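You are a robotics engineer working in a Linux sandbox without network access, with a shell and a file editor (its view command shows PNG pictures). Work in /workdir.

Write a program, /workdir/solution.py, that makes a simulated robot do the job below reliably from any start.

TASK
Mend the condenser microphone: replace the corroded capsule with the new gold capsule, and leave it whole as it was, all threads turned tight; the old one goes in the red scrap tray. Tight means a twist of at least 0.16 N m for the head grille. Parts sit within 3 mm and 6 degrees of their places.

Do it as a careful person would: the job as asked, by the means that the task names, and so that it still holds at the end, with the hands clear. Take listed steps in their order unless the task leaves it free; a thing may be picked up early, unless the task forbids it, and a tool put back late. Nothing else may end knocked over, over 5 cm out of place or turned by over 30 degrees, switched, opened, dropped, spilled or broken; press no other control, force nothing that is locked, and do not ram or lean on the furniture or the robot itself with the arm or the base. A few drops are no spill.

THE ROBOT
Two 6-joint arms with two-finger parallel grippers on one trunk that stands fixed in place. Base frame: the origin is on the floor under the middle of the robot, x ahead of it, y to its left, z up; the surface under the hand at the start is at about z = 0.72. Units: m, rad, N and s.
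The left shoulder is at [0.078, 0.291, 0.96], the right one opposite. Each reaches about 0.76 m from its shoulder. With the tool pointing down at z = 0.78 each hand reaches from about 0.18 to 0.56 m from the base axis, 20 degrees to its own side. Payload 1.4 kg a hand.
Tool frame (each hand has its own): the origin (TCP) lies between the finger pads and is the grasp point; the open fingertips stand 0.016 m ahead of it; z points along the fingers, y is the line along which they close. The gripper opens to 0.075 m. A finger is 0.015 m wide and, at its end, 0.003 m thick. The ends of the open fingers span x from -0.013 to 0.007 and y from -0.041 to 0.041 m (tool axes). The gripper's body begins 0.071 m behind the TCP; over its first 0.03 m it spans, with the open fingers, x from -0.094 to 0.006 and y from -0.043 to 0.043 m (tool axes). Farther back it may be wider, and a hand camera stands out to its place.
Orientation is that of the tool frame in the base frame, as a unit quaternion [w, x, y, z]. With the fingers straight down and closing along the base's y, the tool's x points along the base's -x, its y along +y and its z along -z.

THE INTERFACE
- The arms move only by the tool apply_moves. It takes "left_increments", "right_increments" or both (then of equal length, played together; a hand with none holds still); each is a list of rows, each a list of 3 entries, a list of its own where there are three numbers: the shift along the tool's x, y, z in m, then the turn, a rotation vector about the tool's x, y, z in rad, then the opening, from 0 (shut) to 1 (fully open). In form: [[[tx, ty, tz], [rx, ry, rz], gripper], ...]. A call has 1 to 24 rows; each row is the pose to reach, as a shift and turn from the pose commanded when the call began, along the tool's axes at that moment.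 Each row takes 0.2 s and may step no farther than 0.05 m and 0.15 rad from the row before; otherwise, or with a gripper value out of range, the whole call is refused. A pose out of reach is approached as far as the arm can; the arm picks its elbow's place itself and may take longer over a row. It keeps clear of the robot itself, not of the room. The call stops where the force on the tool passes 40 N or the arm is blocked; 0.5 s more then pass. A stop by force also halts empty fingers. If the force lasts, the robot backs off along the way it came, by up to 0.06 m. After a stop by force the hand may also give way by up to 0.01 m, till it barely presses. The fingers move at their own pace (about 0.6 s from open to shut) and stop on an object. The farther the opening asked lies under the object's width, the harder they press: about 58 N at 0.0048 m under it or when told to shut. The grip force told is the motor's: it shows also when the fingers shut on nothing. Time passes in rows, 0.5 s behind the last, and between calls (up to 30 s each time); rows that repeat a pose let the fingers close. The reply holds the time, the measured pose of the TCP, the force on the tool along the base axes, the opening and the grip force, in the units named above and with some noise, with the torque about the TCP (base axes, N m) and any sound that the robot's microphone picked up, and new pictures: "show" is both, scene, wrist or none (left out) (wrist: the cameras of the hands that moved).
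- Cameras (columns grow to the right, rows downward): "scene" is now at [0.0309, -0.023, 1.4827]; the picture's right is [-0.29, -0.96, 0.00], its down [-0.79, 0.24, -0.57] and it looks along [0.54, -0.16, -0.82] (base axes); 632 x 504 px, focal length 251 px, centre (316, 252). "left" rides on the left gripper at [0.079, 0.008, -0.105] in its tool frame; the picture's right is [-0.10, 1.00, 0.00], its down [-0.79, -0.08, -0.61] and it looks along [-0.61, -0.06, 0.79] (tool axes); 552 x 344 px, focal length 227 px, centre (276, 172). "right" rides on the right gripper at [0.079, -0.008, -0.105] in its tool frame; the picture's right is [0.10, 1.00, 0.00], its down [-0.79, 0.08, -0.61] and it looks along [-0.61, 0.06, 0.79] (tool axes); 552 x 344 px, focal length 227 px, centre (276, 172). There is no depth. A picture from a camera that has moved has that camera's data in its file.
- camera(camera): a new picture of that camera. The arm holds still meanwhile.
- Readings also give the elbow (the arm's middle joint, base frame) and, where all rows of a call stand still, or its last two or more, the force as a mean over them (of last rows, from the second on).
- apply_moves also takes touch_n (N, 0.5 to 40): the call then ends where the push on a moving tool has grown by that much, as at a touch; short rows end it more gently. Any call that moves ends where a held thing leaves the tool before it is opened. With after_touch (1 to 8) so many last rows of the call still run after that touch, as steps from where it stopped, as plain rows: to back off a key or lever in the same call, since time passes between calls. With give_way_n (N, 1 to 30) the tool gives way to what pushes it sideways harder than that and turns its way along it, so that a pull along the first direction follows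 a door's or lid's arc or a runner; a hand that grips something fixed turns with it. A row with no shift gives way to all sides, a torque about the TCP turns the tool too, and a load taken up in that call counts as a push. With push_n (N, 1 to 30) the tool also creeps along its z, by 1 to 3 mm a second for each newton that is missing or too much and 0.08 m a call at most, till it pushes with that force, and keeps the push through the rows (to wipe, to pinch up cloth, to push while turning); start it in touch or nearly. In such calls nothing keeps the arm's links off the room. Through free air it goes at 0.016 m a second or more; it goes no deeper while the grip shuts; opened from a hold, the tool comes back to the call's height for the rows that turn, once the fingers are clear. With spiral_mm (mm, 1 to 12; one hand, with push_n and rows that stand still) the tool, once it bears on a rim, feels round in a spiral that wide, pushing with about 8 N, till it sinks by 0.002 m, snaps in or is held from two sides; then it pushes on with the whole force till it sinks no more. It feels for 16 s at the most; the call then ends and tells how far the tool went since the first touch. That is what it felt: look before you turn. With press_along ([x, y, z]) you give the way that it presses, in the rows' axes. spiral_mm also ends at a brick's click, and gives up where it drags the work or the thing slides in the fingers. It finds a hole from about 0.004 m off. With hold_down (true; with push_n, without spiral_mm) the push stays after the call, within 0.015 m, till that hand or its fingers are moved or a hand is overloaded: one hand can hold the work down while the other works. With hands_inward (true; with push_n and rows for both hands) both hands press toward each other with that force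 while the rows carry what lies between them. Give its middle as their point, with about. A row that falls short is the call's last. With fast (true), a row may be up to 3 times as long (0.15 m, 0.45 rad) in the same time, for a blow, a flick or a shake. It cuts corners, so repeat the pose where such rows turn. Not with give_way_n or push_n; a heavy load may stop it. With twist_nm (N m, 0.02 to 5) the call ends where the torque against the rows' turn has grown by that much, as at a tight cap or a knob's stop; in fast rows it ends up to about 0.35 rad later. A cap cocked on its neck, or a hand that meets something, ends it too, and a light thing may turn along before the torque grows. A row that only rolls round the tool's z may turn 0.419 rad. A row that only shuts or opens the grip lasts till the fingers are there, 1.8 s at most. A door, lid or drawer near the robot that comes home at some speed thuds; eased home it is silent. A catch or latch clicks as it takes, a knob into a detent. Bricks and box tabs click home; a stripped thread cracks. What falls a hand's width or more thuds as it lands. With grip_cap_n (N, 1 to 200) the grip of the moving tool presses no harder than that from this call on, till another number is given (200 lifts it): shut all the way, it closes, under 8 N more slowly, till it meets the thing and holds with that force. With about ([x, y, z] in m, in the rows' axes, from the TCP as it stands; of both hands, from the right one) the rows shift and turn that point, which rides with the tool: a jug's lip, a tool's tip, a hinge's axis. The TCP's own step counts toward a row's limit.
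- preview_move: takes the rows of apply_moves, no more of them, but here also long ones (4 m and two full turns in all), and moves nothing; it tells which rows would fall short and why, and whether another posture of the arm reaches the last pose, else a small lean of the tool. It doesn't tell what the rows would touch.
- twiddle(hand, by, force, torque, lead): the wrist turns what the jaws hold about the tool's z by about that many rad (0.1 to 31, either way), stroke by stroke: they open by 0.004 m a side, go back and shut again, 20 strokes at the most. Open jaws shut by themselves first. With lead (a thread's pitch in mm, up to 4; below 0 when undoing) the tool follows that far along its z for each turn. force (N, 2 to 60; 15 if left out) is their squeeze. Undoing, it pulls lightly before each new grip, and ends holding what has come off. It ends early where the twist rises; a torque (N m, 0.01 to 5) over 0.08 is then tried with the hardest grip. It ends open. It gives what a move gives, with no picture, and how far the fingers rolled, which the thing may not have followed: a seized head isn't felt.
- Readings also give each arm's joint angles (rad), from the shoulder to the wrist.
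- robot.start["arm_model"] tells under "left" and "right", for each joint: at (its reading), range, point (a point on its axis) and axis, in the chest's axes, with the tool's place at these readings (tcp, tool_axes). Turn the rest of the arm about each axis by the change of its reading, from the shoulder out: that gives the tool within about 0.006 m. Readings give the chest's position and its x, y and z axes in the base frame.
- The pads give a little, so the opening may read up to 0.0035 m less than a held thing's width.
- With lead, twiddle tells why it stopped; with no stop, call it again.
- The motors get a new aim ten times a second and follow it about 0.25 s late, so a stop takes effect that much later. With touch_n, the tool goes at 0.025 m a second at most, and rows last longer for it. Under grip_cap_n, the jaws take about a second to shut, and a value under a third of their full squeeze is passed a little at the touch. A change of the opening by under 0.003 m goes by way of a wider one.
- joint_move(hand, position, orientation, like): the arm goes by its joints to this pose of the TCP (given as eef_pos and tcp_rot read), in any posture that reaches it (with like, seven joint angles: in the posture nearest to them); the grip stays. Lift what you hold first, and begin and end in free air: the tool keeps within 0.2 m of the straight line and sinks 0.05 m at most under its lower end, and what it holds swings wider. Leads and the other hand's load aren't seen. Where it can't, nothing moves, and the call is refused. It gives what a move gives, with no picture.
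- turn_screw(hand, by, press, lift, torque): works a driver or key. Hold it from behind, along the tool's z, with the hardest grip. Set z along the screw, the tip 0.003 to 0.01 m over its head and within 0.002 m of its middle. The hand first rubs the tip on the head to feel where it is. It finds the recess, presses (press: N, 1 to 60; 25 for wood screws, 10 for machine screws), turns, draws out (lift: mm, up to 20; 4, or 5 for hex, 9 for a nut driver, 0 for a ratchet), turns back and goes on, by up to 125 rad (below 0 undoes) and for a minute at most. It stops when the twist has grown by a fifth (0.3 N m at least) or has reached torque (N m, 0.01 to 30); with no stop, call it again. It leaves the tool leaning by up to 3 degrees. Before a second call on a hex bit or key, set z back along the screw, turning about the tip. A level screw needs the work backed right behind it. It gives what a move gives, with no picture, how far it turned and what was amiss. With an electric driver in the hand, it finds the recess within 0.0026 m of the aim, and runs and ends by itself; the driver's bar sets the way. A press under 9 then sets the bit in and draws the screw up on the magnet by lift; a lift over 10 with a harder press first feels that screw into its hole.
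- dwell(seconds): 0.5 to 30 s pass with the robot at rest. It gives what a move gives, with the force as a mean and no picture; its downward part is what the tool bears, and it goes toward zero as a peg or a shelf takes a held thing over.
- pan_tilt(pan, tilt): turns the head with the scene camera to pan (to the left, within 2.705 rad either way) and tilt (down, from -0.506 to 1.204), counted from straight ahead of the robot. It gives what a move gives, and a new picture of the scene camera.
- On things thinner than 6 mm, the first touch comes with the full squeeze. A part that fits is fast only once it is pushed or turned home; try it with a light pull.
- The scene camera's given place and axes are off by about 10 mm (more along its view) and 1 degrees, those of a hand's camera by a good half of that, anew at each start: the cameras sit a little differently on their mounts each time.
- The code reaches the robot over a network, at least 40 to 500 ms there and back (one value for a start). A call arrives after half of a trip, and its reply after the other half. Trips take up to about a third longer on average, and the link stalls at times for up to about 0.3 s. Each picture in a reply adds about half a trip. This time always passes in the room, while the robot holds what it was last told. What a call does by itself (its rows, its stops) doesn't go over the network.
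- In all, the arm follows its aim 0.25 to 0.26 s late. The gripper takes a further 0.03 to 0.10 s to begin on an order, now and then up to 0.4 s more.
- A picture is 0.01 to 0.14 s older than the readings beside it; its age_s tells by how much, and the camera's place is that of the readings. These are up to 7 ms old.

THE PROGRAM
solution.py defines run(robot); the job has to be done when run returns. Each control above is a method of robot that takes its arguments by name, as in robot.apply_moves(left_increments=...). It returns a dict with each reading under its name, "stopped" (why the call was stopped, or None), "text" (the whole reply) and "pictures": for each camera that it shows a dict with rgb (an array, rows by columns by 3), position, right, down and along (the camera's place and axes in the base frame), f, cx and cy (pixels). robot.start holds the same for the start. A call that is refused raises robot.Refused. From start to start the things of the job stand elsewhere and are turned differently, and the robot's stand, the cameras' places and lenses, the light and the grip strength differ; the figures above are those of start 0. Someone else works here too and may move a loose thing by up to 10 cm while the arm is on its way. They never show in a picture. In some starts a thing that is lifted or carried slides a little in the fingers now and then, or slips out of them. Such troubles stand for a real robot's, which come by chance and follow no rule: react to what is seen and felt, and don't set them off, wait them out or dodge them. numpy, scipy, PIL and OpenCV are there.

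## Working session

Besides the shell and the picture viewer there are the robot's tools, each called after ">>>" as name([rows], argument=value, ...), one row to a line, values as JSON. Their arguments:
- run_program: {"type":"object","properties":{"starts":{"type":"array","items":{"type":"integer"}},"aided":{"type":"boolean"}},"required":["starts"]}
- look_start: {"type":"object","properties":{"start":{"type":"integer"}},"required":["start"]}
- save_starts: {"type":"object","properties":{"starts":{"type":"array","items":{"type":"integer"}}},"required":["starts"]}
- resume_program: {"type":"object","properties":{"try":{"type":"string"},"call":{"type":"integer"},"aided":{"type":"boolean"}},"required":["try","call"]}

Start 0 reads:
time: 0.0
left_eef_pos: [0.293, 0.1683, 0.9978]
left_tcp_rot: [0.01, 0.004, 1.0, 0.005]
left_contact_force: [-0.3, -0.5, -0.4]
left_torque: [-0.02, -0.02, 0.02]
left_width: 0.075
left_gripper_force: 0.0
left_joint angles: [0.454, 0.122, 0.0, 1.623, 1.384, 1.588, 0.445]
left_elbow: [0.107, 0.2771, 1.2221]
right_eef_pos: [0.2663, -0.078, 0.9991]
right_tcp_rot: [0.015, -0.009, 1.0, -0.002]
right_contact_force: [-0.8, -1.3, 0.5]
right_torque: [0.0, -0.01, -0.04]
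right_width: 0.075
right_gripper_force: 0.1
right_joint angles: [0.738, 0.225, 0.0, 1.492, 1.403, 1.593, 0.723]
right_elbow: [0.1182, -0.247, 1.217]
chest position: [0.0001, 0.0, 0.9599]
chest axes: [[1.0, 0.0, 0.0], [0.0, 1.0, 0.0], [0.0, 0.0, 1.0]]
head pan, tilt: [-0.29, 0.967]
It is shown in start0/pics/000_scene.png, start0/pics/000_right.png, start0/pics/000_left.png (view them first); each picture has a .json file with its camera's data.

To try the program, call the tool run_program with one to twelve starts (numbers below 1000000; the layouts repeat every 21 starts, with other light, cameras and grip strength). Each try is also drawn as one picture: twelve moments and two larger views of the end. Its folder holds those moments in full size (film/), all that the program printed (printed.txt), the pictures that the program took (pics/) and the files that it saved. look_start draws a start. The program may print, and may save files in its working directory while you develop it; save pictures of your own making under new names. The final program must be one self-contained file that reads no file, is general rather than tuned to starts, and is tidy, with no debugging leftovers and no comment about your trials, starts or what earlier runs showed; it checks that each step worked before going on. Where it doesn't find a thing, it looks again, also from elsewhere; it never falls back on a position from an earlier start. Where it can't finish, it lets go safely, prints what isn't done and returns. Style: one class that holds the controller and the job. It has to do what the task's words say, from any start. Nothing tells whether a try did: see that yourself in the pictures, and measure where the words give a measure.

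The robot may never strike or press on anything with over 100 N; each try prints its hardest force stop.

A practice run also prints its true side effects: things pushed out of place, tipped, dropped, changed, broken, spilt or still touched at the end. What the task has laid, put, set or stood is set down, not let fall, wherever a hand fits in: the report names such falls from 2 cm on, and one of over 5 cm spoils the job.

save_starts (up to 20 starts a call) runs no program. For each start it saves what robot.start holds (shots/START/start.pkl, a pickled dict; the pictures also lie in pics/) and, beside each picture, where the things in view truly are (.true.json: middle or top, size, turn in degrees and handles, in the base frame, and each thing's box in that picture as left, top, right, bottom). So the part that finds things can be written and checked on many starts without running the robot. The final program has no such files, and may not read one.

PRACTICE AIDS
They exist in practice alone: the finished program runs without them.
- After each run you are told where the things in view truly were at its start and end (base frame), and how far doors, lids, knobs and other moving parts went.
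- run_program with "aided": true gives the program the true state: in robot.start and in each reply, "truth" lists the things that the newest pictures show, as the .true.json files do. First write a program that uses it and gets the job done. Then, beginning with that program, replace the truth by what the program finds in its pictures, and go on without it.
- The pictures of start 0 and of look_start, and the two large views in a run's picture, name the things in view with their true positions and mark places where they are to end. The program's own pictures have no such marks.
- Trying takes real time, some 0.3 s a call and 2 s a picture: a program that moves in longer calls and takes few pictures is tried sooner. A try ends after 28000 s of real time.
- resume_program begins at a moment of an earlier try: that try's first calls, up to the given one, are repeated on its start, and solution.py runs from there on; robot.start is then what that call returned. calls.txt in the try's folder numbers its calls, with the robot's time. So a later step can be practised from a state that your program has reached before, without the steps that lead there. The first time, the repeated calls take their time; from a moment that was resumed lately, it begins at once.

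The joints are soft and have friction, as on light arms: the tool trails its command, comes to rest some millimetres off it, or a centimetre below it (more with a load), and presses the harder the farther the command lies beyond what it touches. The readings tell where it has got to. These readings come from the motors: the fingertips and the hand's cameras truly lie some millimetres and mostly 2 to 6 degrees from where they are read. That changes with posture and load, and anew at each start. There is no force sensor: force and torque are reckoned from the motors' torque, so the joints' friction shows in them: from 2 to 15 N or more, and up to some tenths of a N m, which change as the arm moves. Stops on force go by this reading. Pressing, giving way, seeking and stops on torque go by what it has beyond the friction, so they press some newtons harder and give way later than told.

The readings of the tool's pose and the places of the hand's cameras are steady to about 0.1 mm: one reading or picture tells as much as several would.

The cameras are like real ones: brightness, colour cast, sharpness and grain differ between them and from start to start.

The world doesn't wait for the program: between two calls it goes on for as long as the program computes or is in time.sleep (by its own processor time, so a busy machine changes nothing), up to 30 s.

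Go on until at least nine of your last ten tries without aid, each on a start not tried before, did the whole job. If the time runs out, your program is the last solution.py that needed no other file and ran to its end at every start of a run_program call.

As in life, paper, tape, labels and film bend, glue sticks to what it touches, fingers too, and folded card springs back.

```bash
cd /workdir; ls -laR . | head -50; cat start0/pics/*.json; nproc; free -g; python3 -V
```

```text
.:
total 16
drwxr-xr-x  4 agent agent 4096 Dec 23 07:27 .
drwxr-xr-x 22 root  root  4096 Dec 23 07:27 ..
drwxr-xr-x  2 agent agent 4096 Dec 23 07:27 pics
drwxr-xr-x  3 agent agent 4096 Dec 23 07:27 start0

./pics:
total 8
drwxr-xr-x 2 agent agent 4096 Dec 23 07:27 .
drwxr-xr-x 4 agent agent 4096 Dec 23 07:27 ..

./start0:
total 12
drwxr-xr-x 3 agent agent 4096 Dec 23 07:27 .
drwxr-xr-x 4 agent agent 4096 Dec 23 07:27 ..
drwxr-xr-x 2 agent agent 4096 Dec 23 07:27 pics

./start0/pics:
total 1044
drwxr-xr-x 2 agent agent   4096 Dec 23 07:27 .
drwxr-xr-x 3 agent agent   4096 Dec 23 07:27 ..
-rw-r--r-- 1 agent agent    197 Jan  1  1970 000_left.json
-rw-r--r-- 1 agent agent 281067 Jan  1  1970 000_left.png
-rw-r--r-- 1 agent agent    200 Jan  1  1970 000_right.json
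-rw-r--r-- 1 agent agent 240027 Jan  1  1970 000_right.png
-rw-r--r-- 1 agent agent    199 Jan  1  1970 000_scene.json
-rw-r--r-- 1 agent agent 522130 Jan  1  1970 000_scene.png
{"position": [0.2122, 0.1763, 1.1012], "right": [0.1054, 0.9943, 0.012], "down": [0.775, -0.0896, 0.6256], "along": [0.6231, -0.0567, -0.7801], "f": 226.7, "cx": 276.0, "cy": 172.0, "age_s": 0.096}{"position": [0.1835, -0.0869, 1.1018], "right": [-0.1152, 0.9934, -0.0059], "down": [0.7676, 0.0928, 0.6342], "along": [0.6306, 0.0685, -0.7731], "f": 226.7, "cx": 276.0, "cy": 172.0, "age_s": 0.116}{"position": [0.0309, -0.023, 1.4827], "right": [-0.2861, -0.9582, 0.0], "down": [-0.7887, 0.2355, -0.5679], "along": [0.5441, -0.1625, -0.8231], "f": 251.3, "cx": 316.0, "cy": 252.0, "age_s": 0.084}2
               total        used        free      shared  buff/cache   available
Mem:               3           0           3           0           0           3
Swap:              0           0           0
Python 3.13.15
```

View /workdir/start0/pics/000_scene.png

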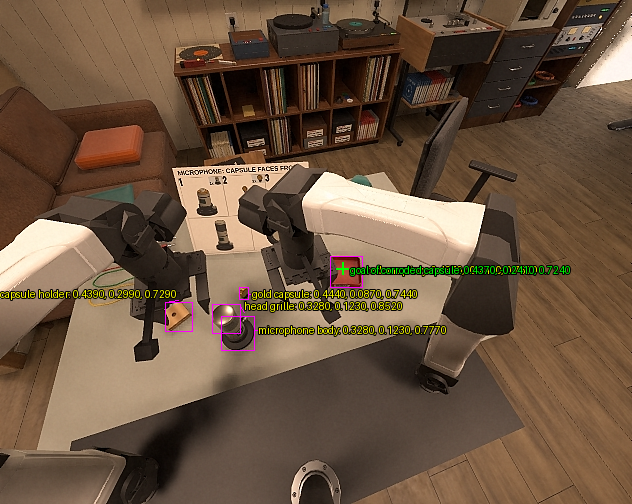

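View /workdir/start0/pics/000_right.png

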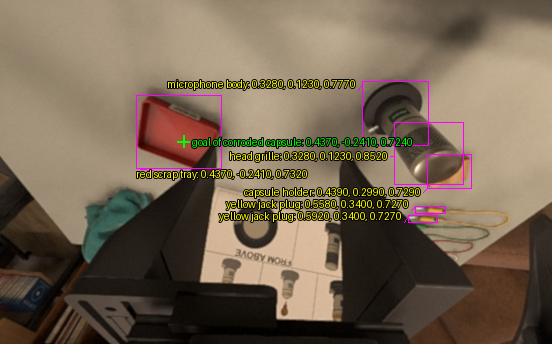

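View /workdir/start0/pics/000_left.png

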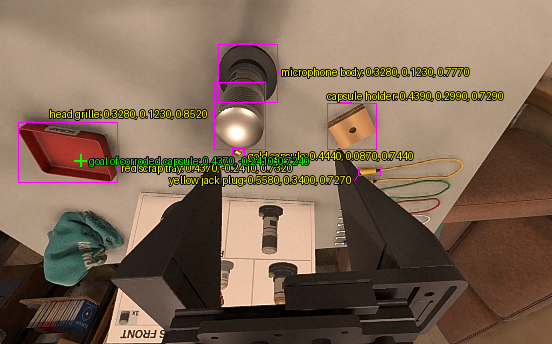

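>>> save_starts(starts=[0,1,2,3,4,5,6,7,8,9,10,11,12,13,14,15,16,17,18,19])

```text
shots/0: start.pkl, pics/000_scene.true.json, pics/000_right.true.json, pics/000_left.true.json
shots/1: start.pkl, pics/000_scene.true.json, pics/000_right.true.json, pics/000_left.true.json
shots/2: start.pkl, pics/000_scene.true.json, pics/000_right.true.json, pics/000_left.true.json
shots/3: start.pkl, pics/000_scene.true.json, pics/000_right.true.json, pics/000_left.true.json
shots/4: start.pkl, pics/000_scene.true.json, pics/000_right.true.json, pics/000_left.true.json
shots/5: start.pkl, pics/000_scene.true.json, pics/000_right.true.json, pics/000_left.true.json
shots/6: start.pkl, pics/000_scene.true.json, pics/000_right.true.json, pics/000_left.true.json
shots/7: start.pkl, pics/000_scene.true.json, pics/000_right.true.json, pics/000_left.true.json
shots/8: start.pkl, pics/000_scene.true.json, pics/000_right.true.json, pics/000_left.true.json
shots/9: start.pkl, pics/000_scene.true.json, pics/000_right.true.json, pics/000_left.true.json
shots/10: start.pkl, pics/000_scene.true.json, pics/000_right.true.json, pics/000_left.true.json
shots/11: start.pkl, pics/000_scene.true.json, pics/000_right.true.json, pics/000_left.true.json
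shots/12: start.pkl, pics/000_scene.true.json, pics/000_right.true.json, pics/000_left.true.json
shots/13: start.pkl, pics/000_scene.true.json, pics/000_right.true.json, pics/000_left.true.json
shots/14: start.pkl, pics/000_scene.true.json, pics/000_right.true.json, pics/000_left.true.json
shots/15: start.pkl, pics/000_scene.true.json, pics/000_right.true.json, pics/000_left.true.json
shots/16: start.pkl, pics/000_scene.true.json, pics/000_right.true.json, pics/000_left.true.json
shots/17: start.pkl, pics/000_scene.true.json, pics/000_right.true.json, pics/000_left.true.json
shots/18: start.pkl, pics/000_scene.true.json, pics/000_right.true.json, pics/000_left.true.json
shots/19: start.pkl, pics/000_scene.true.json, pics/000_right.true.json, pics/000_left.true.json
```

```bash
cd /workdir; ls shots/0 shots/0/pics; cat shots/0/pics/*.true.json; python3 -c "
import pickle
d=pickle.load(open('shots/0/start.pkl','rb'))
for k,v in d.items():
    if k=='pictures':
        for c,p in v.items(): print(c,{a:(b if a!='rgb' else b.shape) for a,b in p.items()})
    else: print(k,repr(v))
"
```

```text
shots/0:
pics
start.pkl

shots/0/pics:
000_left.json
000_left.png
000_left.true.json
000_right.json
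000_right.png
000_right.true.json
000_scene.json
000_scene.png
000_scene.true.json
{"time_s": 0.0, "things": [{"name": "microphone body", "centre": [0.328, 0.123, 0.777], "size": [0.092, 0.092, 0.113], "yaw": -42.0, "tilt": 0, "foot_top_z": [0.72, 0.833], "box": [218, 44, 277, 102]}, {"name": "gold capsule", "centre": [0.444, 0.087, 0.744], "size": [0.034, 0.02, 0.049], "yaw": -42.0, "tilt": 0, "foot_top_z": [0.72, 0.769], "box": [232, 148, 244, 157]}, {"name": "head grille", "centre": [0.328, 0.123, 0.852], "size": [0.054, 0.054, 0.067], "yaw": -42.0, "tilt": 0, "foot_top_z": [0.818, 0.885], "box": [214, 82, 265, 149]}, {"name": "red scrap tray", "top": [0.437, -0.241, 0.724], "size": [0.12, 0.1], "yaw": -109.0}, {"name": "capsule holder", "centre": [0.439, 0.299, 0.729], "size": [0.07, 0.06, 0.019], "yaw": -61.0, "tilt": 0, "foot_top_z": [0.72, 0.739], "box": [327, 103, 376, 149]}, {"name": "red scrap tray", "centre": [0.437, -0.241, 0.732], "size": [0.13, 0.11, 0.025], "yaw": -109.0, "tilt": 0, "foot_top_z": [0.72, 0.745], "box": [18, 122, 117, 182]}, {"name": "yellow jack plug", "centre": [0.558, 0.34, 0.727], "size": [0.014, 0.014, 0.075], "yaw": -180.0, "tilt": 90, "foot_top_z": [0.72, 0.734], "box": [358, 167, 380, 175]}, {"name": "yellow jack plug", "centre": [0.592, 0.34, 0.727], "size": [0.014, 0.014, 0.075], "yaw": 180.0, "tilt": 90, "foot_top_z": [0.72, 0.734]}]}{"time_s": 0.0, "things": [{"name": "microphone body", "centre": [0.328, 0.123, 0.777], "size": [0.092, 0.092, 0.113], "yaw": -42.0, "tilt": 0, "foot_top_z": [0.72, 0.833], "box": [362, 81, 428, 145]}, {"name": "gold capsule", "centre": [0.444, 0.087, 0.744], "size": [0.034, 0.02, 0.049], "yaw": -42.0, "tilt": 0, "foot_top_z": [0.72, 0.769]}, {"name": "head grille", "centre": [0.328, 0.123, 0.852], "size":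 [0.054, 0.054, 0.067], "yaw": -42.0, "tilt": 0, "foot_top_z": [0.818, 0.885], "box": [394, 122, 463, 184]}, {"name": "red scrap tray", "top": [0.437, -0.241, 0.724], "size": [0.12, 0.1], "yaw": -109.0}, {"name": "capsule holder", "centre": [0.439, 0.299, 0.729], "size": [0.07, 0.06, 0.019], "yaw": -61.0, "tilt": 0, "foot_top_z": [0.72, 0.739], "box": [427, 154, 471, 188]}, {"name": "red scrap tray", "centre": [0.437, -0.241, 0.732], "size": [0.13, 0.11, 0.025], "yaw": -109.0, "tilt": 0, "foot_top_z": [0.72, 0.745], "box": [136, 95, 221, 168]}, {"name": "yellow jack plug", "centre": [0.558, 0.34, 0.727], "size": [0.014, 0.014, 0.075], "yaw": -180.0, "tilt": 90, "foot_top_z": [0.72, 0.734], "box": [415, 206, 445, 213]}, {"name": "yellow jack plug", "centre": [0.592, 0.34, 0.727], "size": [0.014, 0.014, 0.075], "yaw": 180.0, "tilt": 90, "foot_top_z": [0.72, 0.734], "box": [408, 215, 437, 222]}]}{"time_s": 0.0, "things": [{"name": "microphone body", "centre": [0.328, 0.123, 0.777], "size": [0.092, 0.092, 0.113], "yaw": -42.0, "tilt": 0, "foot_top_z": [0.72, 0.833], "box": [221, 316, 254, 350]}, {"name": "gold capsule", "centre": [0.444, 0.087, 0.744], "size": [0.034, 0.02, 0.049], "yaw": -42.0, "tilt": 0, "foot_top_z": [0.72, 0.769], "box": [239, 287, 248, 299]}, {"name": "head grille", "centre": [0.328, 0.123, 0.852], "size": [0.054, 0.054, 0.067], "yaw": -42.0, "tilt": 0, "foot_top_z": [0.818, 0.885], "box": [212, 304, 240, 333]}, {"name": "red scrap tray", "top": [0.437, -0.241, 0.724], "size": [0.12, 0.1], "yaw": -109.0}, {"name": "capsule holder", "centre": [0.439, 0.299, 0.729], "size": [0.07, 0.06, 0.019], "yaw": -61.0, "tilt": 0, "foot_top_z": [0.72, 0.739], "box": [165, 302, 192, 331]}, {"name": "red scrap tray", "centre": [0.437, -0.241, 0.732], "size": [0.13, 0.11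, 0.025], "yaw": -109.0, "tilt": 0, "foot_top_z": [0.72, 0.745], "box": [330, 256, 362, 287]}, {"name": "yellow jack plug", "centre": [0.558, 0.34, 0.727], "size": [0.014, 0.014, 0.075], "yaw": -180.0, "tilt": 90, "foot_top_z": [0.72, 0.734]}, {"name": "yellow jack plug", "centre": [0.592, 0.34, 0.727], "size": [0.014, 0.014, 0.075], "yaw": 180.0, "tilt": 90, "foot_top_z": [0.72, 0.734]}]}stopped None
text 'time: 0.0\nleft_eef_pos: [0.293, 0.1683, 0.9978]\nleft_tcp_rot: [0.01, 0.004, 1.0, 0.005]\nleft_contact_force: [-0.3, -0.5, -0.4]\nleft_torque: [-0.02, -0.02, 0.02]\nleft_width: 0.075\nleft_gripper_force: 0.0\nleft_joint angles: [0.454, 0.122, 0.0, 1.623, 1.384, 1.588, 0.445]\nleft_elbow: [0.107, 0.2771, 1.2221]\nright_eef_pos: [0.2663, -0.078, 0.9991]\nright_tcp_rot: [0.015, -0.009, 1.0, -0.002]\nright_contact_force: [-0.8, -1.3, 0.5]\nright_torque: [0.0, -0.01, -0.04]\nright_width: 0.075\nright_gripper_force: 0.1\nright_joint angles: [0.738, 0.225, 0.0, 1.492, 1.403, 1.593, 0.723]\nright_elbow: [0.1182, -0.247, 1.217]\nchest position: [0.0001, 0.0, 0.9599]\nchest axes: [[1.0, 0.0, 0.0], [0.0, 1.0, 0.0], [0.0, 0.0, 1.0]]\nhead pan, tilt: [-0.29, 0.967]'
time 0.0
left_eef_pos [0.293, 0.1683, 0.9978]
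left_tcp_rot [0.01, 0.004, 1.0, 0.005]
left_contact_force [-0.3, -0.5, -0.4]
left_torque [-0.02, -0.02, 0.02]
left_width 0.075
left_gripper_force 0.0
left_joint angles [0.454, 0.122, 0.0, 1.623, 1.384, 1.588, 0.445]
left_elbow [0.107, 0.2771, 1.2221]
right_eef_pos [0.2663, -0.078, 0.9991]
right_tcp_rot [0.015, -0.009, 1.0, -0.002]
right_contact_force [-0.8, -1.3, 0.5]
right_torque [0.0, -0.01, -0.04]
right_width 0.075
right_gripper_force 0.1
right_joint angles [0.738, 0.225, 0.0, 1.492, 1.403, 1.593, 0.723]
right_elbow [0.1182, -0.247, 1.217]
chest position [0.0001, 0.0, 0.9599]
chest axes [[1.0, 0.0, 0.0], [0.0, 1.0, 0.0], [0.0, 0.0, 1.0]]
head pan, tilt [-0.29, 0.967]
scene {'position': array([ 0.0309, -0.023 ,  1.4827]), 'right': array([-0.2861, -0.9582,  0.    ]), 'down': array([-0.7887,  0.2355, -0.5679]), 'along': array([ 0.5441, -0.1625, -0.8231]), 'f': 251.3, 'cx': 316.0, 'cy': 252.0, 'age_s': 0.084, 'rgb': (504, 632, 3)}
right {'position': array([ 0.1835, -0.0869,  1.1018]), 'right': array([-0.1152,  0.9934, -0.0059]), 'down': array([0.7676, 0.0928, 0.6342]), 'along': array([ 0.6306,  0.0685, -0.7731]), 'f': 226.7, 'cx': 276.0, 'cy': 172.0, 'age_s': 0.116, 'rgb': (344, 552, 3)}
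left {'position': array([0.2122, 0.1763, 1.1012]), 'right': array([0.1054, 0.9943, 0.012 ]), 'down': array([ 0.775 , -0.0896,  0.6256]), 'along': array([ 0.6231, -0.0567, -0.7801]), 'f': 226.7, 'cx': 276.0, 'cy': 172.0, 'age_s': 0.096, 'rgb': (344, 552, 3)}
arm_model {'left': {'at': [0.45431, 0.12182, 0.0, 1.62281, 1.3837, 1.5879, 0.44488], 'range': [[-2.58309, 3.01942], [-1.53589, 2.05949], [0.0, 0.0], [0.03491, 3.05433], [-1.53589, 1.53589], [0.03491, 3.10669], [-2.05949, 2.05949]], 'point': [[0.06, 0.3, -0.0409], [0.078, 0.2912, 0.0], [0.078, 0.2912, 0.0], [0.1068, 0.2771, 0.262], [0.333, 0.1667, 0.2787], [0.3693, 0.1489, 0.2053], [0.3345, 0.1666, 0.1694]], 'axis': [[0.0, 0.0, -1.0], [0.4388, 0.8986, 0.0], [0.0, 0.0, 0.0], [0.4388, 0.8986, 0.0], [0.4388, 0.8986, 0.0], [0.8985, -0.4388, 0.0131], [-0.0193, -0.0096, 0.9998]], 'slides': [False, False, False, False, False, False, False], 'tcp': [0.2931, 0.1683, 0.0376], 'tool_axes': [[-0.9998, 0.0095, -0.0192], [0.0093, 0.9999, 0.0097], [0.0193, 0.0096, -0.9998]]}, 'right': {'at': [0.73862, 0.22567, 0.0, 1.49313, 1.40307, 1.59296, 0.72187], 'range': [[-2.58309, 3.01942], [-1.53589, 2.05949], [0.0, 0.0], [0.03491, 3.05433], [-1.53589, 1.53589], [0.03491, 3.10669], [-2.05949, 2.05949]], 'point': [[0.06, -0.3, -0.0409], [0.0748, -0.2865, 0.0], [0.0748, -0.2865, 0.0], [0.1184, -0.2467, 0.2573], [0.3042, -0.0776, 0.2805], [0.3345, -0.0501, 0.2073], [0.3063, -0.0768, 0.1713]], 'axis': [[0.0, 0.0, 1.0], [-0.6733, 0.7394, 0.0], [0.0, 0.0, 0.0], [-0.6733, 0.7394, 0.0], [-0.6733, 0.7394, 0.0], [-0.7393, -0.6731, -0.0198], [0.0296, -0.003, -0.9996]], 'slides': [False, False, False, False, False, False, False], 'tcp': [0.2662, -0.0779, 0.039], 'tool_axes': [[-0.9994, -0.0166, -0.0295], [-0.0165, 0.9999, -0.0035], [0.0296, -0.003, -0.9996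]]}}
```

```bash
cd /workdir; mkdir -p tmp; python3 -c "
import json,pickle
import numpy as np
from PIL import Image
for s in range(20):
    seen={}
    for c in ['scene','left','right']:
        t=json.load(open(f'shots/{s}/pics/000_{c}.true.json'))
        for th in t['things']:
            if 'centre' in th: seen.setdefault(th['name'],th)
    d=pickle.load(open(f'shots/{s}/start.pkl','rb'))
    print(s,d['left_eef_pos'],d['right_eef_pos'],d['chest position'],d['head pan, tilt'],d['pictures']['scene']['f'],d['pictures']['left']['f'],d['pictures']['right']['f'])
    for n,th in seen.items(): print('    ',n,th['centre'],th['size'],th['yaw'],th['tilt'],th['foot_top_z'])
ims=[Image.open(f'shots/{s}/pics/000_scene.png') for s in range(20)]
for k in range(0,20,6):
    W=Image.new('RGB',(632*3,504*2))
    for i,im in enumerate(ims[k:k+6]): W.paste(im,(632*(i%3),504*(i//3)))
    W.save(f'tmp/m{k}.png')
"
```

```text
0 [0.293, 0.1683, 0.9978] [0.2663, -0.078, 0.9991] [0.0001, 0.0, 0.9599] [-0.29, 0.967] 251.3 226.7 226.7
     microphone body [0.328, 0.123, 0.777] [0.092, 0.092, 0.113] -42.0 0 [0.72, 0.833]
     gold capsule [0.444, 0.087, 0.744] [0.034, 0.02, 0.049] -42.0 0 [0.72, 0.769]
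     head grille [0.328, 0.123, 0.852] [0.054, 0.054, 0.067] -42.0 0 [0.818, 0.885]
     capsule holder [0.439, 0.299, 0.729] [0.07, 0.06, 0.019] -61.0 0 [0.72, 0.739]
     red scrap tray [0.437, -0.241, 0.732] [0.13, 0.11, 0.025] -109.0 0 [0.72, 0.745]
     yellow jack plug [0.558, 0.34, 0.727] [0.014, 0.014, 0.075] -180.0 90 [0.72, 0.734]
1 [0.2744, 0.2841, 0.9982] [0.3979, -0.3066, 0.8833] [0.0001, -0.0001, 0.96] [-0.063, 0.867] 285.5 226.7 226.7
     microphone body [0.478, 0.27, 0.777] [0.092, 0.092, 0.113] -90.0 0 [0.72, 0.833]
     gold capsule [0.591, 0.366, 0.744] [0.034, 0.02, 0.049] 40.0 0 [0.72, 0.769]
     head grille [0.478, 0.27, 0.852] [0.054, 0.054, 0.067] -90.0 0 [0.818, 0.885]
     red scrap tray [0.469, -0.102, 0.732] [0.13, 0.11, 0.025] -72.0 0 [0.72, 0.745]
     capsule holder [0.511, 0.374, 0.729] [0.07, 0.06, 0.019] -103.0 0 [0.72, 0.739]Traceback (most recent call last):
  File "<string>", line 13, in <module>
    for n,th in seen.items(): print('    ',n,th['centre'],th['size'],th['yaw'],th['tilt'],th['foot_top_z'])
                                                          ~~^^^^^^^^
KeyError: 'size'
```

View /workdir/tmp/m0.png

```text
The path /workdir/tmp/m0.png does not exist. Please provide a valid path.
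```

```bash
cd /workdir; mkdir -p tmp; python3 -c "
import json,pickle
import numpy as np
from PIL import Image
for s in range(20):
    seen={}
    for c in ['scene','left','right']:
        t=json.load(open(f'shots/{s}/pics/000_{c}.true.json'))
        for th in t['things']:
            if 'centre' in th: seen.setdefault(th['name'],th)
    d=pickle.load(open(f'shots/{s}/start.pkl','rb'))
    print(s,d['left_eef_pos'],d['right_eef_pos'],d['head pan, tilt'],d['pictures']['scene']['f'],d['pictures']['left']['f'],d['pictures']['right']['f'])
    for n,th in seen.items():
        if n in ('head grille','yellow jack plug'): continue
        print('    ',n,th['centre'],th.get('size') if n not in ('microphone body','gold capsule','capsule holder','red scrap tray') else '',th.get('yaw'),th.get('foot_top_z'))
ims=[Image.open(f'shots/{s}/pics/000_scene.png') for s in range(20)]
for k in range(0,20,6):
    W=Image.new('RGB',(632*3,504*2))
    for i,im in enumerate(ims[k:k+6]): W.paste(im,(632*(i%3),504*(i//3)))
    W.save(f'tmp/m{k}.png')
"
```

```text
0 [0.293, 0.1683, 0.9978] [0.2663, -0.078, 0.9991] [-0.29, 0.967] 251.3 226.7 226.7
     microphone body [0.328, 0.123, 0.777]  -42.0 [0.72, 0.833]
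     gold capsule [0.444, 0.087, 0.744]  -42.0 [0.72, 0.769]
     capsule holder [0.439, 0.299, 0.729]  -61.0 [0.72, 0.739]
     red scrap tray [0.437, -0.241, 0.732]  -109.0 [0.72, 0.745]
1 [0.2744, 0.2841, 0.9982] [0.3979, -0.3066, 0.8833] [-0.063, 0.867] 285.5 226.7 226.7
     microphone body [0.478, 0.27, 0.777]  -90.0 [0.72, 0.833]
     gold capsule [0.591, 0.366, 0.744]  40.0 [0.72, 0.769]
     red scrap tray [0.469, -0.102, 0.732]  -72.0 [0.72, 0.745]
     capsule holder [0.511, 0.374, 0.729]  -103.0 [0.72, 0.739]
     teal band t-shirt [0.824, -0.31, 0.755] None None None
2 [0.3216, 0.2356, 0.9982] [0.2656, -0.0475, 1.0004] [0.009, 1.04] 289.2 226.7 226.7
     microphone body [0.483, 0.123, 0.777]  -139.0 [0.72, 0.833]
     gold capsule [0.451, 0.235, 0.744]  83.0 [0.72, 0.769]
     capsule holder [0.443, 0.294, 0.729]  -106.0 [0.72, 0.739]
     red scrap tray [0.396, -0.231, 0.732]  -123.0 [0.72, 0.745]
     green jack plug [0.625, 0.339, 0.727] [0.014, 0.014, 0.075] 180.0 [0.72, 0.734]
     yellow session lead [0.575, 0.475, 0.723] None None None
3 [0.2944, 0.2647, 0.9983] [0.2698, -0.0002, 1.0006] [0.398, 0.97] 297.0 226.7 226.7
     microphone body [0.524, 0.206, 0.777]  -106.0 [0.72, 0.833]
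     gold capsule [0.536, 0.419, 0.744]  -11.0 [0.72, 0.769]
     red scrap tray [0.536, 0.058, 0.732]  14.0 [0.72, 0.745]
     capsule holder [0.563, 0.351, 0.729]  -87.0 [0.72, 0.739]
4 [0.2112, 0.5106, 0.9974] [0.2716, -0.0134, 1.0006] [-0.058, 1.058] 298.4 226.7 226.7
     microphone body [0.416, 0.192, 0.777]  -97.0 [0.72, 0.833]
     gold capsule [0.588, 0.145, 0.744]  66.0 [0.72, 0.769]
     red scrap tray [0.518, -0.157, 0.732]  -74.0 [0.72, 0.745]
5 [0.3027, 0.1372, 0.9998] [0.2961, -0.1547, 0.9976] [-0.103, 0.993] 270.1 226.7 226.7
     microphone body [0.5, 0.049, 0.777]  -96.0 [0.72, 0.833]
     gold capsule [0.478, -0.055, 0.744]  -145.0 [0.72, 0.769]
     capsule holder [0.488, 0.232, 0.729]  -102.0 [0.72, 0.739]
     red scrap tray [0.479, -0.298, 0.732]  -88.0 [0.72, 0.745]
6 [0.2972, 0.147, 0.9994] [0.2682, -0.0656, 0.9987] [-0.042, 0.991] 255.3 226.7 226.7
     microphone body [0.476, 0.1, 0.777]  -58.0 [0.72, 0.833]
     gold capsule [0.655, 0.246, 0.744]  177.0 [0.72, 0.769]
     capsule holder [0.563, 0.27, 0.729]  -90.0 [0.72, 0.739]
     red scrap tray [0.546, -0.258, 0.732]  -89.0 [0.72, 0.745]
7 [0.2165, 0.5076, 0.9976] [0.2659, -0.0454, 1.0003] [-0.188, 1.11] 294.7 226.7 226.7
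     microphone body [0.432, 0.167, 0.777]  -85.0 [0.72, 0.833]
     gold capsule [0.524, 0.179, 0.744]  -30.0 [0.72, 0.769]
     red scrap tray [0.45, -0.15, 0.732]  -64.0 [0.72, 0.745]
8 [0.2814, 0.1802, 0.9979] [0.2627, -0.0638, 0.9991] [-0.195, 1.068] 260.7 226.7 226.7
     microphone body [0.465, 0.126, 0.777]  -133.0 [0.72, 0.833]
     gold capsule [0.445, -0.008, 0.744]  0.0 [0.72, 0.769]
     capsule holder [0.475, 0.248, 0.729]  -88.0 [0.72, 0.739]
     red scrap tray [0.441, -0.258, 0.732]  -88.0 [0.72, 0.745]
9 [0.3305, 0.2199, 0.9974] [0.2668, -0.0618, 1.0213] [-0.119, 1.084] 263.7 226.7 226.7
     microphone body [0.393, 0.142, 0.777]  -80.0 [0.72, 0.833]
     gold capsule [0.466, 0.052, 0.744]  -150.0 [0.72, 0.769]
     capsule holder [0.482, 0.288, 0.729]  -63.0 [0.72, 0.739]
     red scrap tray [0.446, -0.213, 0.732]  -121.0 [0.72, 0.745]
10 [0.2656, 0.2959, 1.0307] [0.2705, -0.0065, 1.0004] [0.138, 0.986] 298.5 226.7 226.7
     microphone body [0.541, 0.224, 0.777]  -118.0 [0.72, 0.833]
     gold capsule [0.503, 0.437, 0.744]  -11.0 [0.72, 0.769]
     red scrap tray [0.445, -0.143, 0.732]  -95.0 [0.72, 0.745]
     capsule holder [0.48, 0.385, 0.729]  -85.0 [0.72, 0.739]
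11 [0.3082, 0.2508, 1.0299] [0.2654, -0.0687, 0.9983] [-0.014, 0.963] 300.2 226.7 226.7
     microphone body [0.519, 0.148, 0.777]  -58.0 [0.72, 0.833]
     gold capsule [0.546, 0.269, 0.744]  46.0 [0.72, 0.769]
     capsule holder [0.471, 0.342, 0.729]  -98.0 [0.72, 0.739]
     red scrap tray [0.523, -0.172, 0.732]  -71.0 [0.72, 0.745]
12 [0.3359, 0.282, 0.9987] [0.268, -0.0239, 1.0006] [0.056, 1.051] 280.0 226.7 226.7
     microphone body [0.431, 0.137, 0.777]  -145.0 [0.72, 0.833]
     gold capsule [0.481, 0.398, 0.744]  -38.0 [0.72, 0.769]
     capsule holder [0.439, 0.317, 0.729]  -116.0 [0.72, 0.739]
     red scrap tray [0.413, -0.152, 0.732]  -128.0 [0.72, 0.745]
     green jack plug [0.625, 0.39, 0.727] [0.014, 0.014, 0.075] -180.0 [0.72, 0.734]
     yellow session lead [0.575, 0.525, 0.723] None None None
13 [0.2798, 0.3585, 0.997] [0.3928, -0.3048, 0.8863] [0.255, 0.946] 271.0 226.7 226.7
     microphone body [0.494, 0.219, 0.777]  -44.0 [0.72, 0.833]
     gold capsule [0.401, 0.371, 0.744]  33.0 [0.72, 0.769]
     capsule holder [0.483, 0.355, 0.729]  -107.0 [0.72, 0.739]
     red scrap tray [0.414, 0.034, 0.732]  73.0 [0.72, 0.745]
     teal band t-shirt [0.774, -0.36, 0.755] None None None
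14 [0.2837, 0.2792, 0.9979] [0.2702, -0.0153, 1.0004] [0.342, 1.096] 323.0 226.7 226.7
     microphone body [0.323, 0.179, 0.777]  -76.0 [0.72, 0.833]
     gold capsule [0.43, 0.209, 0.728]  180.0 [0.715, 0.742]
     capsule holder [0.418, 0.292, 0.729]  -96.0 [0.72, 0.739]
     red scrap tray [0.454, -0.015, 0.732]  58.0 [0.72, 0.745]
     green jack plug [0.625, 0.34, 0.727] [0.014, 0.014, 0.075] -180.0 [0.72, 0.734]
     yellow session lead [0.575, 0.475, 0.723] None None None
15 [0.3232, 0.2283, 0.9975] [0.2663, -0.0497, 0.9996] [-0.063, 0.949] 317.5 226.7 226.7
     microphone body [0.542, 0.181, 0.777]  -103.0 [0.72, 0.833]
     gold capsule [0.567, 0.092, 0.744]  -96.0 [0.72, 0.769]
     capsule holder [0.553, 0.293, 0.729]  -91.0 [0.72, 0.739]
     red scrap tray [0.56, -0.256, 0.732]  -69.0 [0.72, 0.745]
16 [0.2977, 0.2657, 0.9977] [0.2653, -0.0537, 0.9994] [0.159, 0.983] 294.6 226.7 226.7
     microphone body [0.512, 0.148, 0.777]  -99.0 [0.72, 0.833]
     gold capsule [0.542, 0.435, 0.744]  -80.0 [0.72, 0.769]
     capsule holder [0.453, 0.388, 0.729]  -102.0 [0.72, 0.739]
     red scrap tray [0.484, -0.108, 0.732]  -79.0 [0.72, 0.745]
17 [0.3247, 0.2321, 1.0271] [0.266, -0.0716, 0.9989] [0.115, 0.986] 263.1 226.7 226.7
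     microphone body [0.499, 0.104, 0.777]  -47.0 [0.72, 0.833]
     gold capsule [0.502, 0.306, 0.744]  -51.0 [0.72, 0.769]
     red scrap tray [0.505, -0.162, 0.732]  -99.0 [0.72, 0.745]
     capsule holder [0.55, 0.331, 0.729]  -95.0 [0.72, 0.739]
18 [0.2891, 0.2681, 1.0293] [0.2685, -0.0141, 1.0004] [0.089, 0.99] 243.9 226.7 226.7
     microphone body [0.5, 0.27, 0.777]  -61.0 [0.72, 0.833]
     gold capsule [0.518, 0.128, 0.744]  -14.0 [0.72, 0.769]
     capsule holder [0.592, 0.388, 0.729]  -98.0 [0.72, 0.739]
19 [0.2918, 0.1646, 0.9983] [0.2625, -0.0789, 0.9984] [0.159, 0.99] 254.8 226.7 226.7
     microphone body [0.516, 0.084, 0.777]  -71.0 [0.72, 0.833]
     gold capsule [0.358, 0.298, 0.744]  45.0 [0.72, 0.769]
     capsule holder [0.491, 0.324, 0.729]  -61.0 [0.72, 0.739]
     red scrap tray [0.5, -0.158, 0.732]  -111.0 [0.72, 0.745]
```

View /workdir/tmp/m0.png

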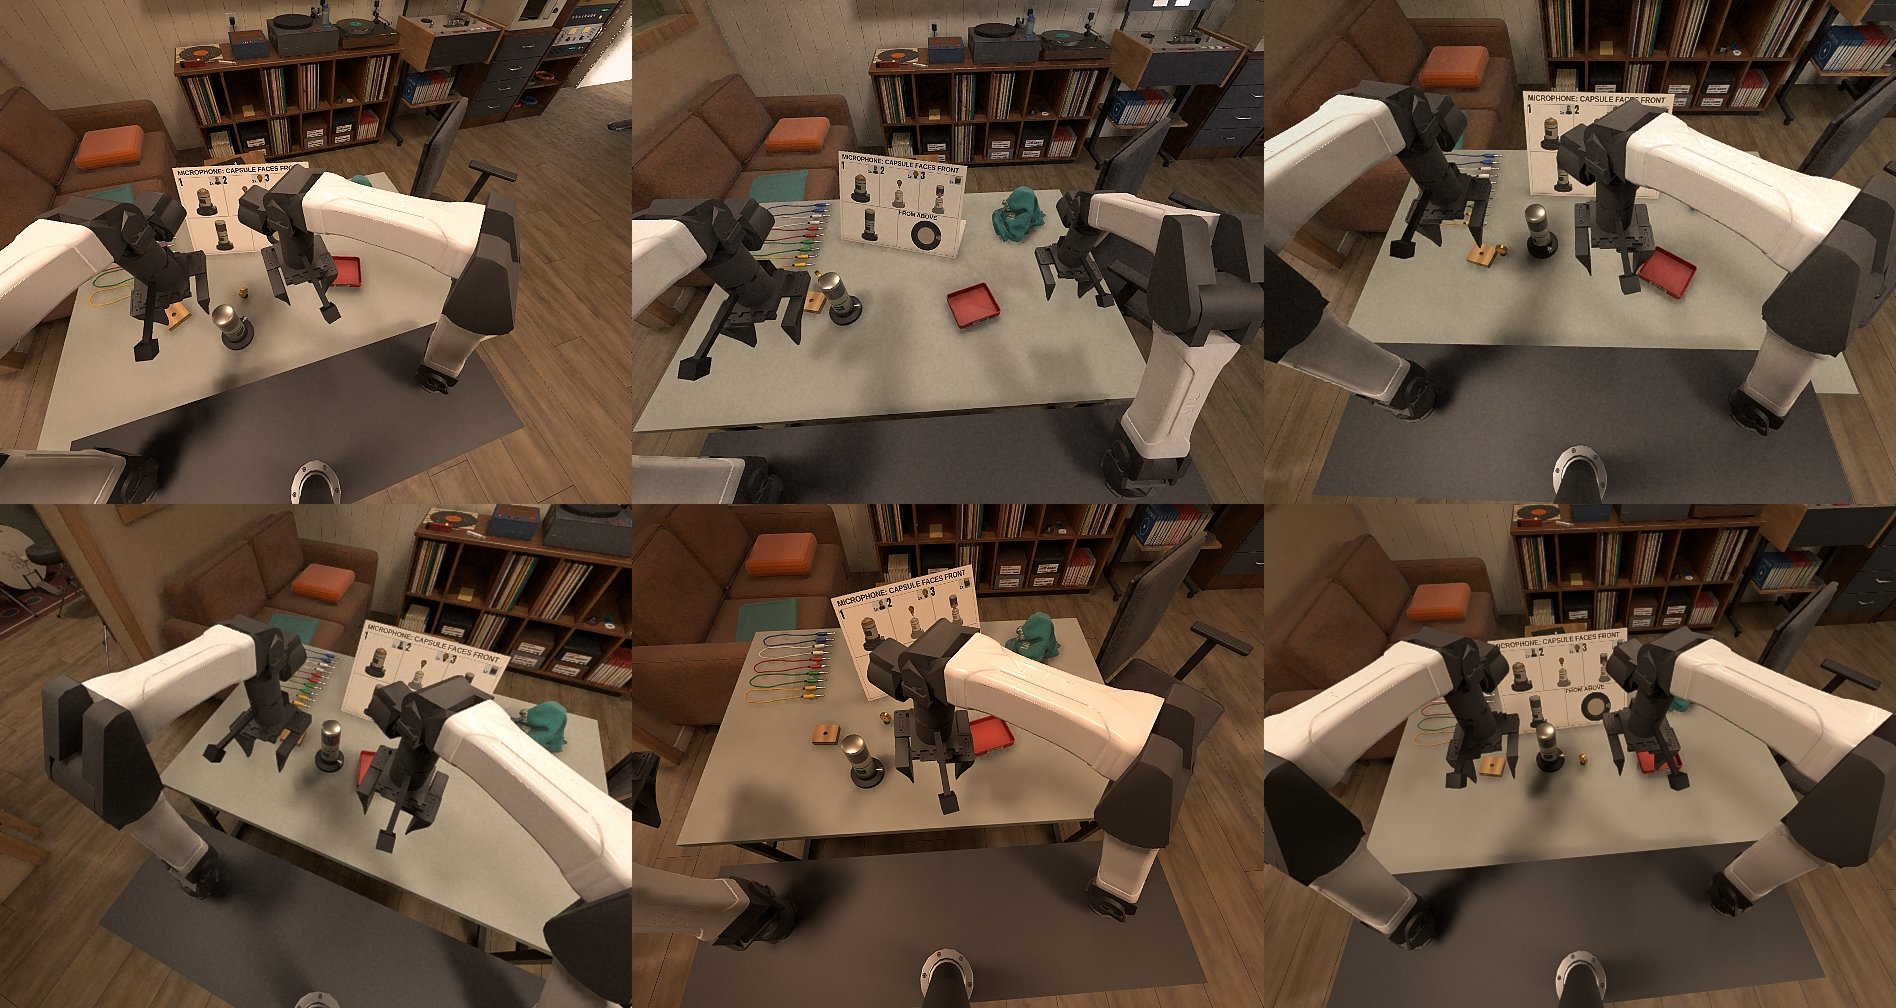

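View /workdir/tmp/m12.png

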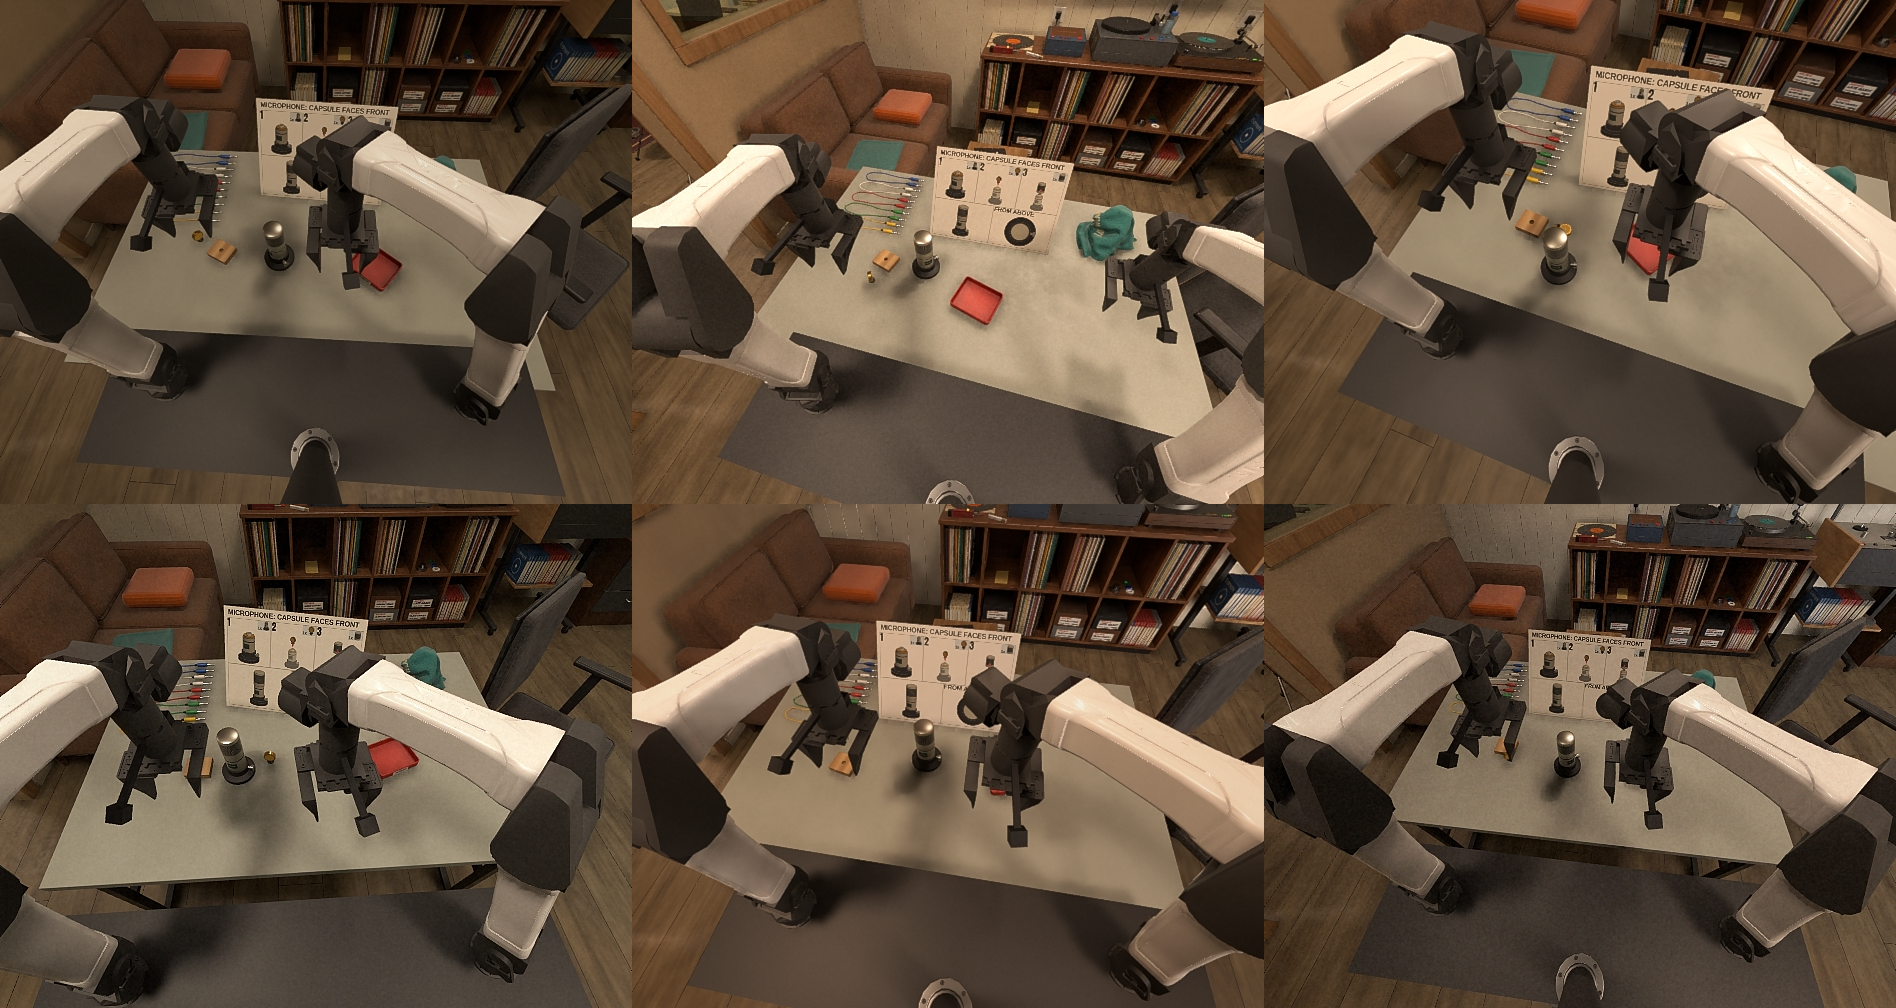

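```bash
cd /workdir; grep -o '{"name": "gold capsule[^}]*}' shots/14/pics/*.true.json; python3 -c "import cv2,scipy,numpy,PIL;print(cv2.__version__,scipy.__version__,numpy.__version__,PIL.__version__)"; pip list 2>/dev/null
```

```text
shots/14/pics/000_left.true.json:{"name": "gold capsule", "centre": [0.43, 0.209, 0.728], "size": [0.034, 0.02, 0.049], "yaw": 180.0, "tilt": 97, "foot_top_z": [0.715, 0.742], "box": [236, 143, 262, 160]}
shots/14/pics/000_right.true.json:{"name": "gold capsule", "centre": [0.43, 0.209, 0.728], "size": [0.034, 0.02, 0.049], "yaw": 180.0, "tilt": 97, "foot_top_z": [0.715, 0.742], "box": [357, 148, 383, 164]}
shots/14/pics/000_scene.true.json:{"name": "gold capsule", "centre": [0.43, 0.209, 0.728], "size": [0.034, 0.02, 0.049], "yaw": 180.0, "tilt": 97, "foot_top_z": [0.715, 0.742], "box": [290, 224, 308, 236]}
4.12.0 1.16.1 2.3.5 12.3.0
```

>>> save_starts(starts=[20,21,22,23,24,25,26,27,28,29,30,31,32,33,34,35,36,37,38,39])

```text
shots/20: start.pkl, pics/000_scene.true.json, pics/000_right.true.json, pics/000_left.true.json
shots/21: start.pkl, pics/000_scene.true.json, pics/000_right.true.json, pics/000_left.true.json
shots/22: start.pkl, pics/000_scene.true.json, pics/000_right.true.json, pics/000_left.true.json
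shots/23: start.pkl, pics/000_scene.true.json, pics/000_right.true.json, pics/000_left.true.json
shots/24: start.pkl, pics/000_scene.true.json, pics/000_right.true.json, pics/000_left.true.json
shots/25: start.pkl, pics/000_scene.true.json, pics/000_right.true.json, pics/000_left.true.json
shots/26: start.pkl, pics/000_scene.true.json, pics/000_right.true.json, pics/000_left.true.json
shots/27: start.pkl, pics/000_scene.true.json, pics/000_right.true.json, pics/000_left.true.json
shots/28: start.pkl, pics/000_scene.true.json, pics/000_right.true.json, pics/000_left.true.json
shots/29: start.pkl, pics/000_scene.true.json, pics/000_right.true.json, pics/000_left.true.json
shots/30: start.pkl, pics/000_scene.true.json, pics/000_right.true.json, pics/000_left.true.json
shots/31: start.pkl, pics/000_scene.true.json, pics/000_right.true.json, pics/000_left.true.json
shots/32: start.pkl, pics/000_scene.true.json, pics/000_right.true.json, pics/000_left.true.json
shots/33: start.pkl, pics/000_scene.true.json, pics/000_right.true.json, pics/000_left.true.json
shots/34: start.pkl, pics/000_scene.true.json, pics/000_right.true.json, pics/000_left.true.json
shots/35: start.pkl, pics/000_scene.true.json, pics/000_right.true.json, pics/000_left.true.json
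shots/36: start.pkl, pics/000_scene.true.json, pics/000_right.true.json, pics/000_left.true.json
shots/37: start.pkl, pics/000_scene.true.json, pics/000_right.true.json, pics/000_left.true.json
shots/38: start.pkl, pics/000_scene.true.json, pics/000_right.true.json, pics/000_left.true.json
shots/39: start.pkl, pics/000_scene.true.json, pics/000_right.true.json, pics/000_left.true.json
```

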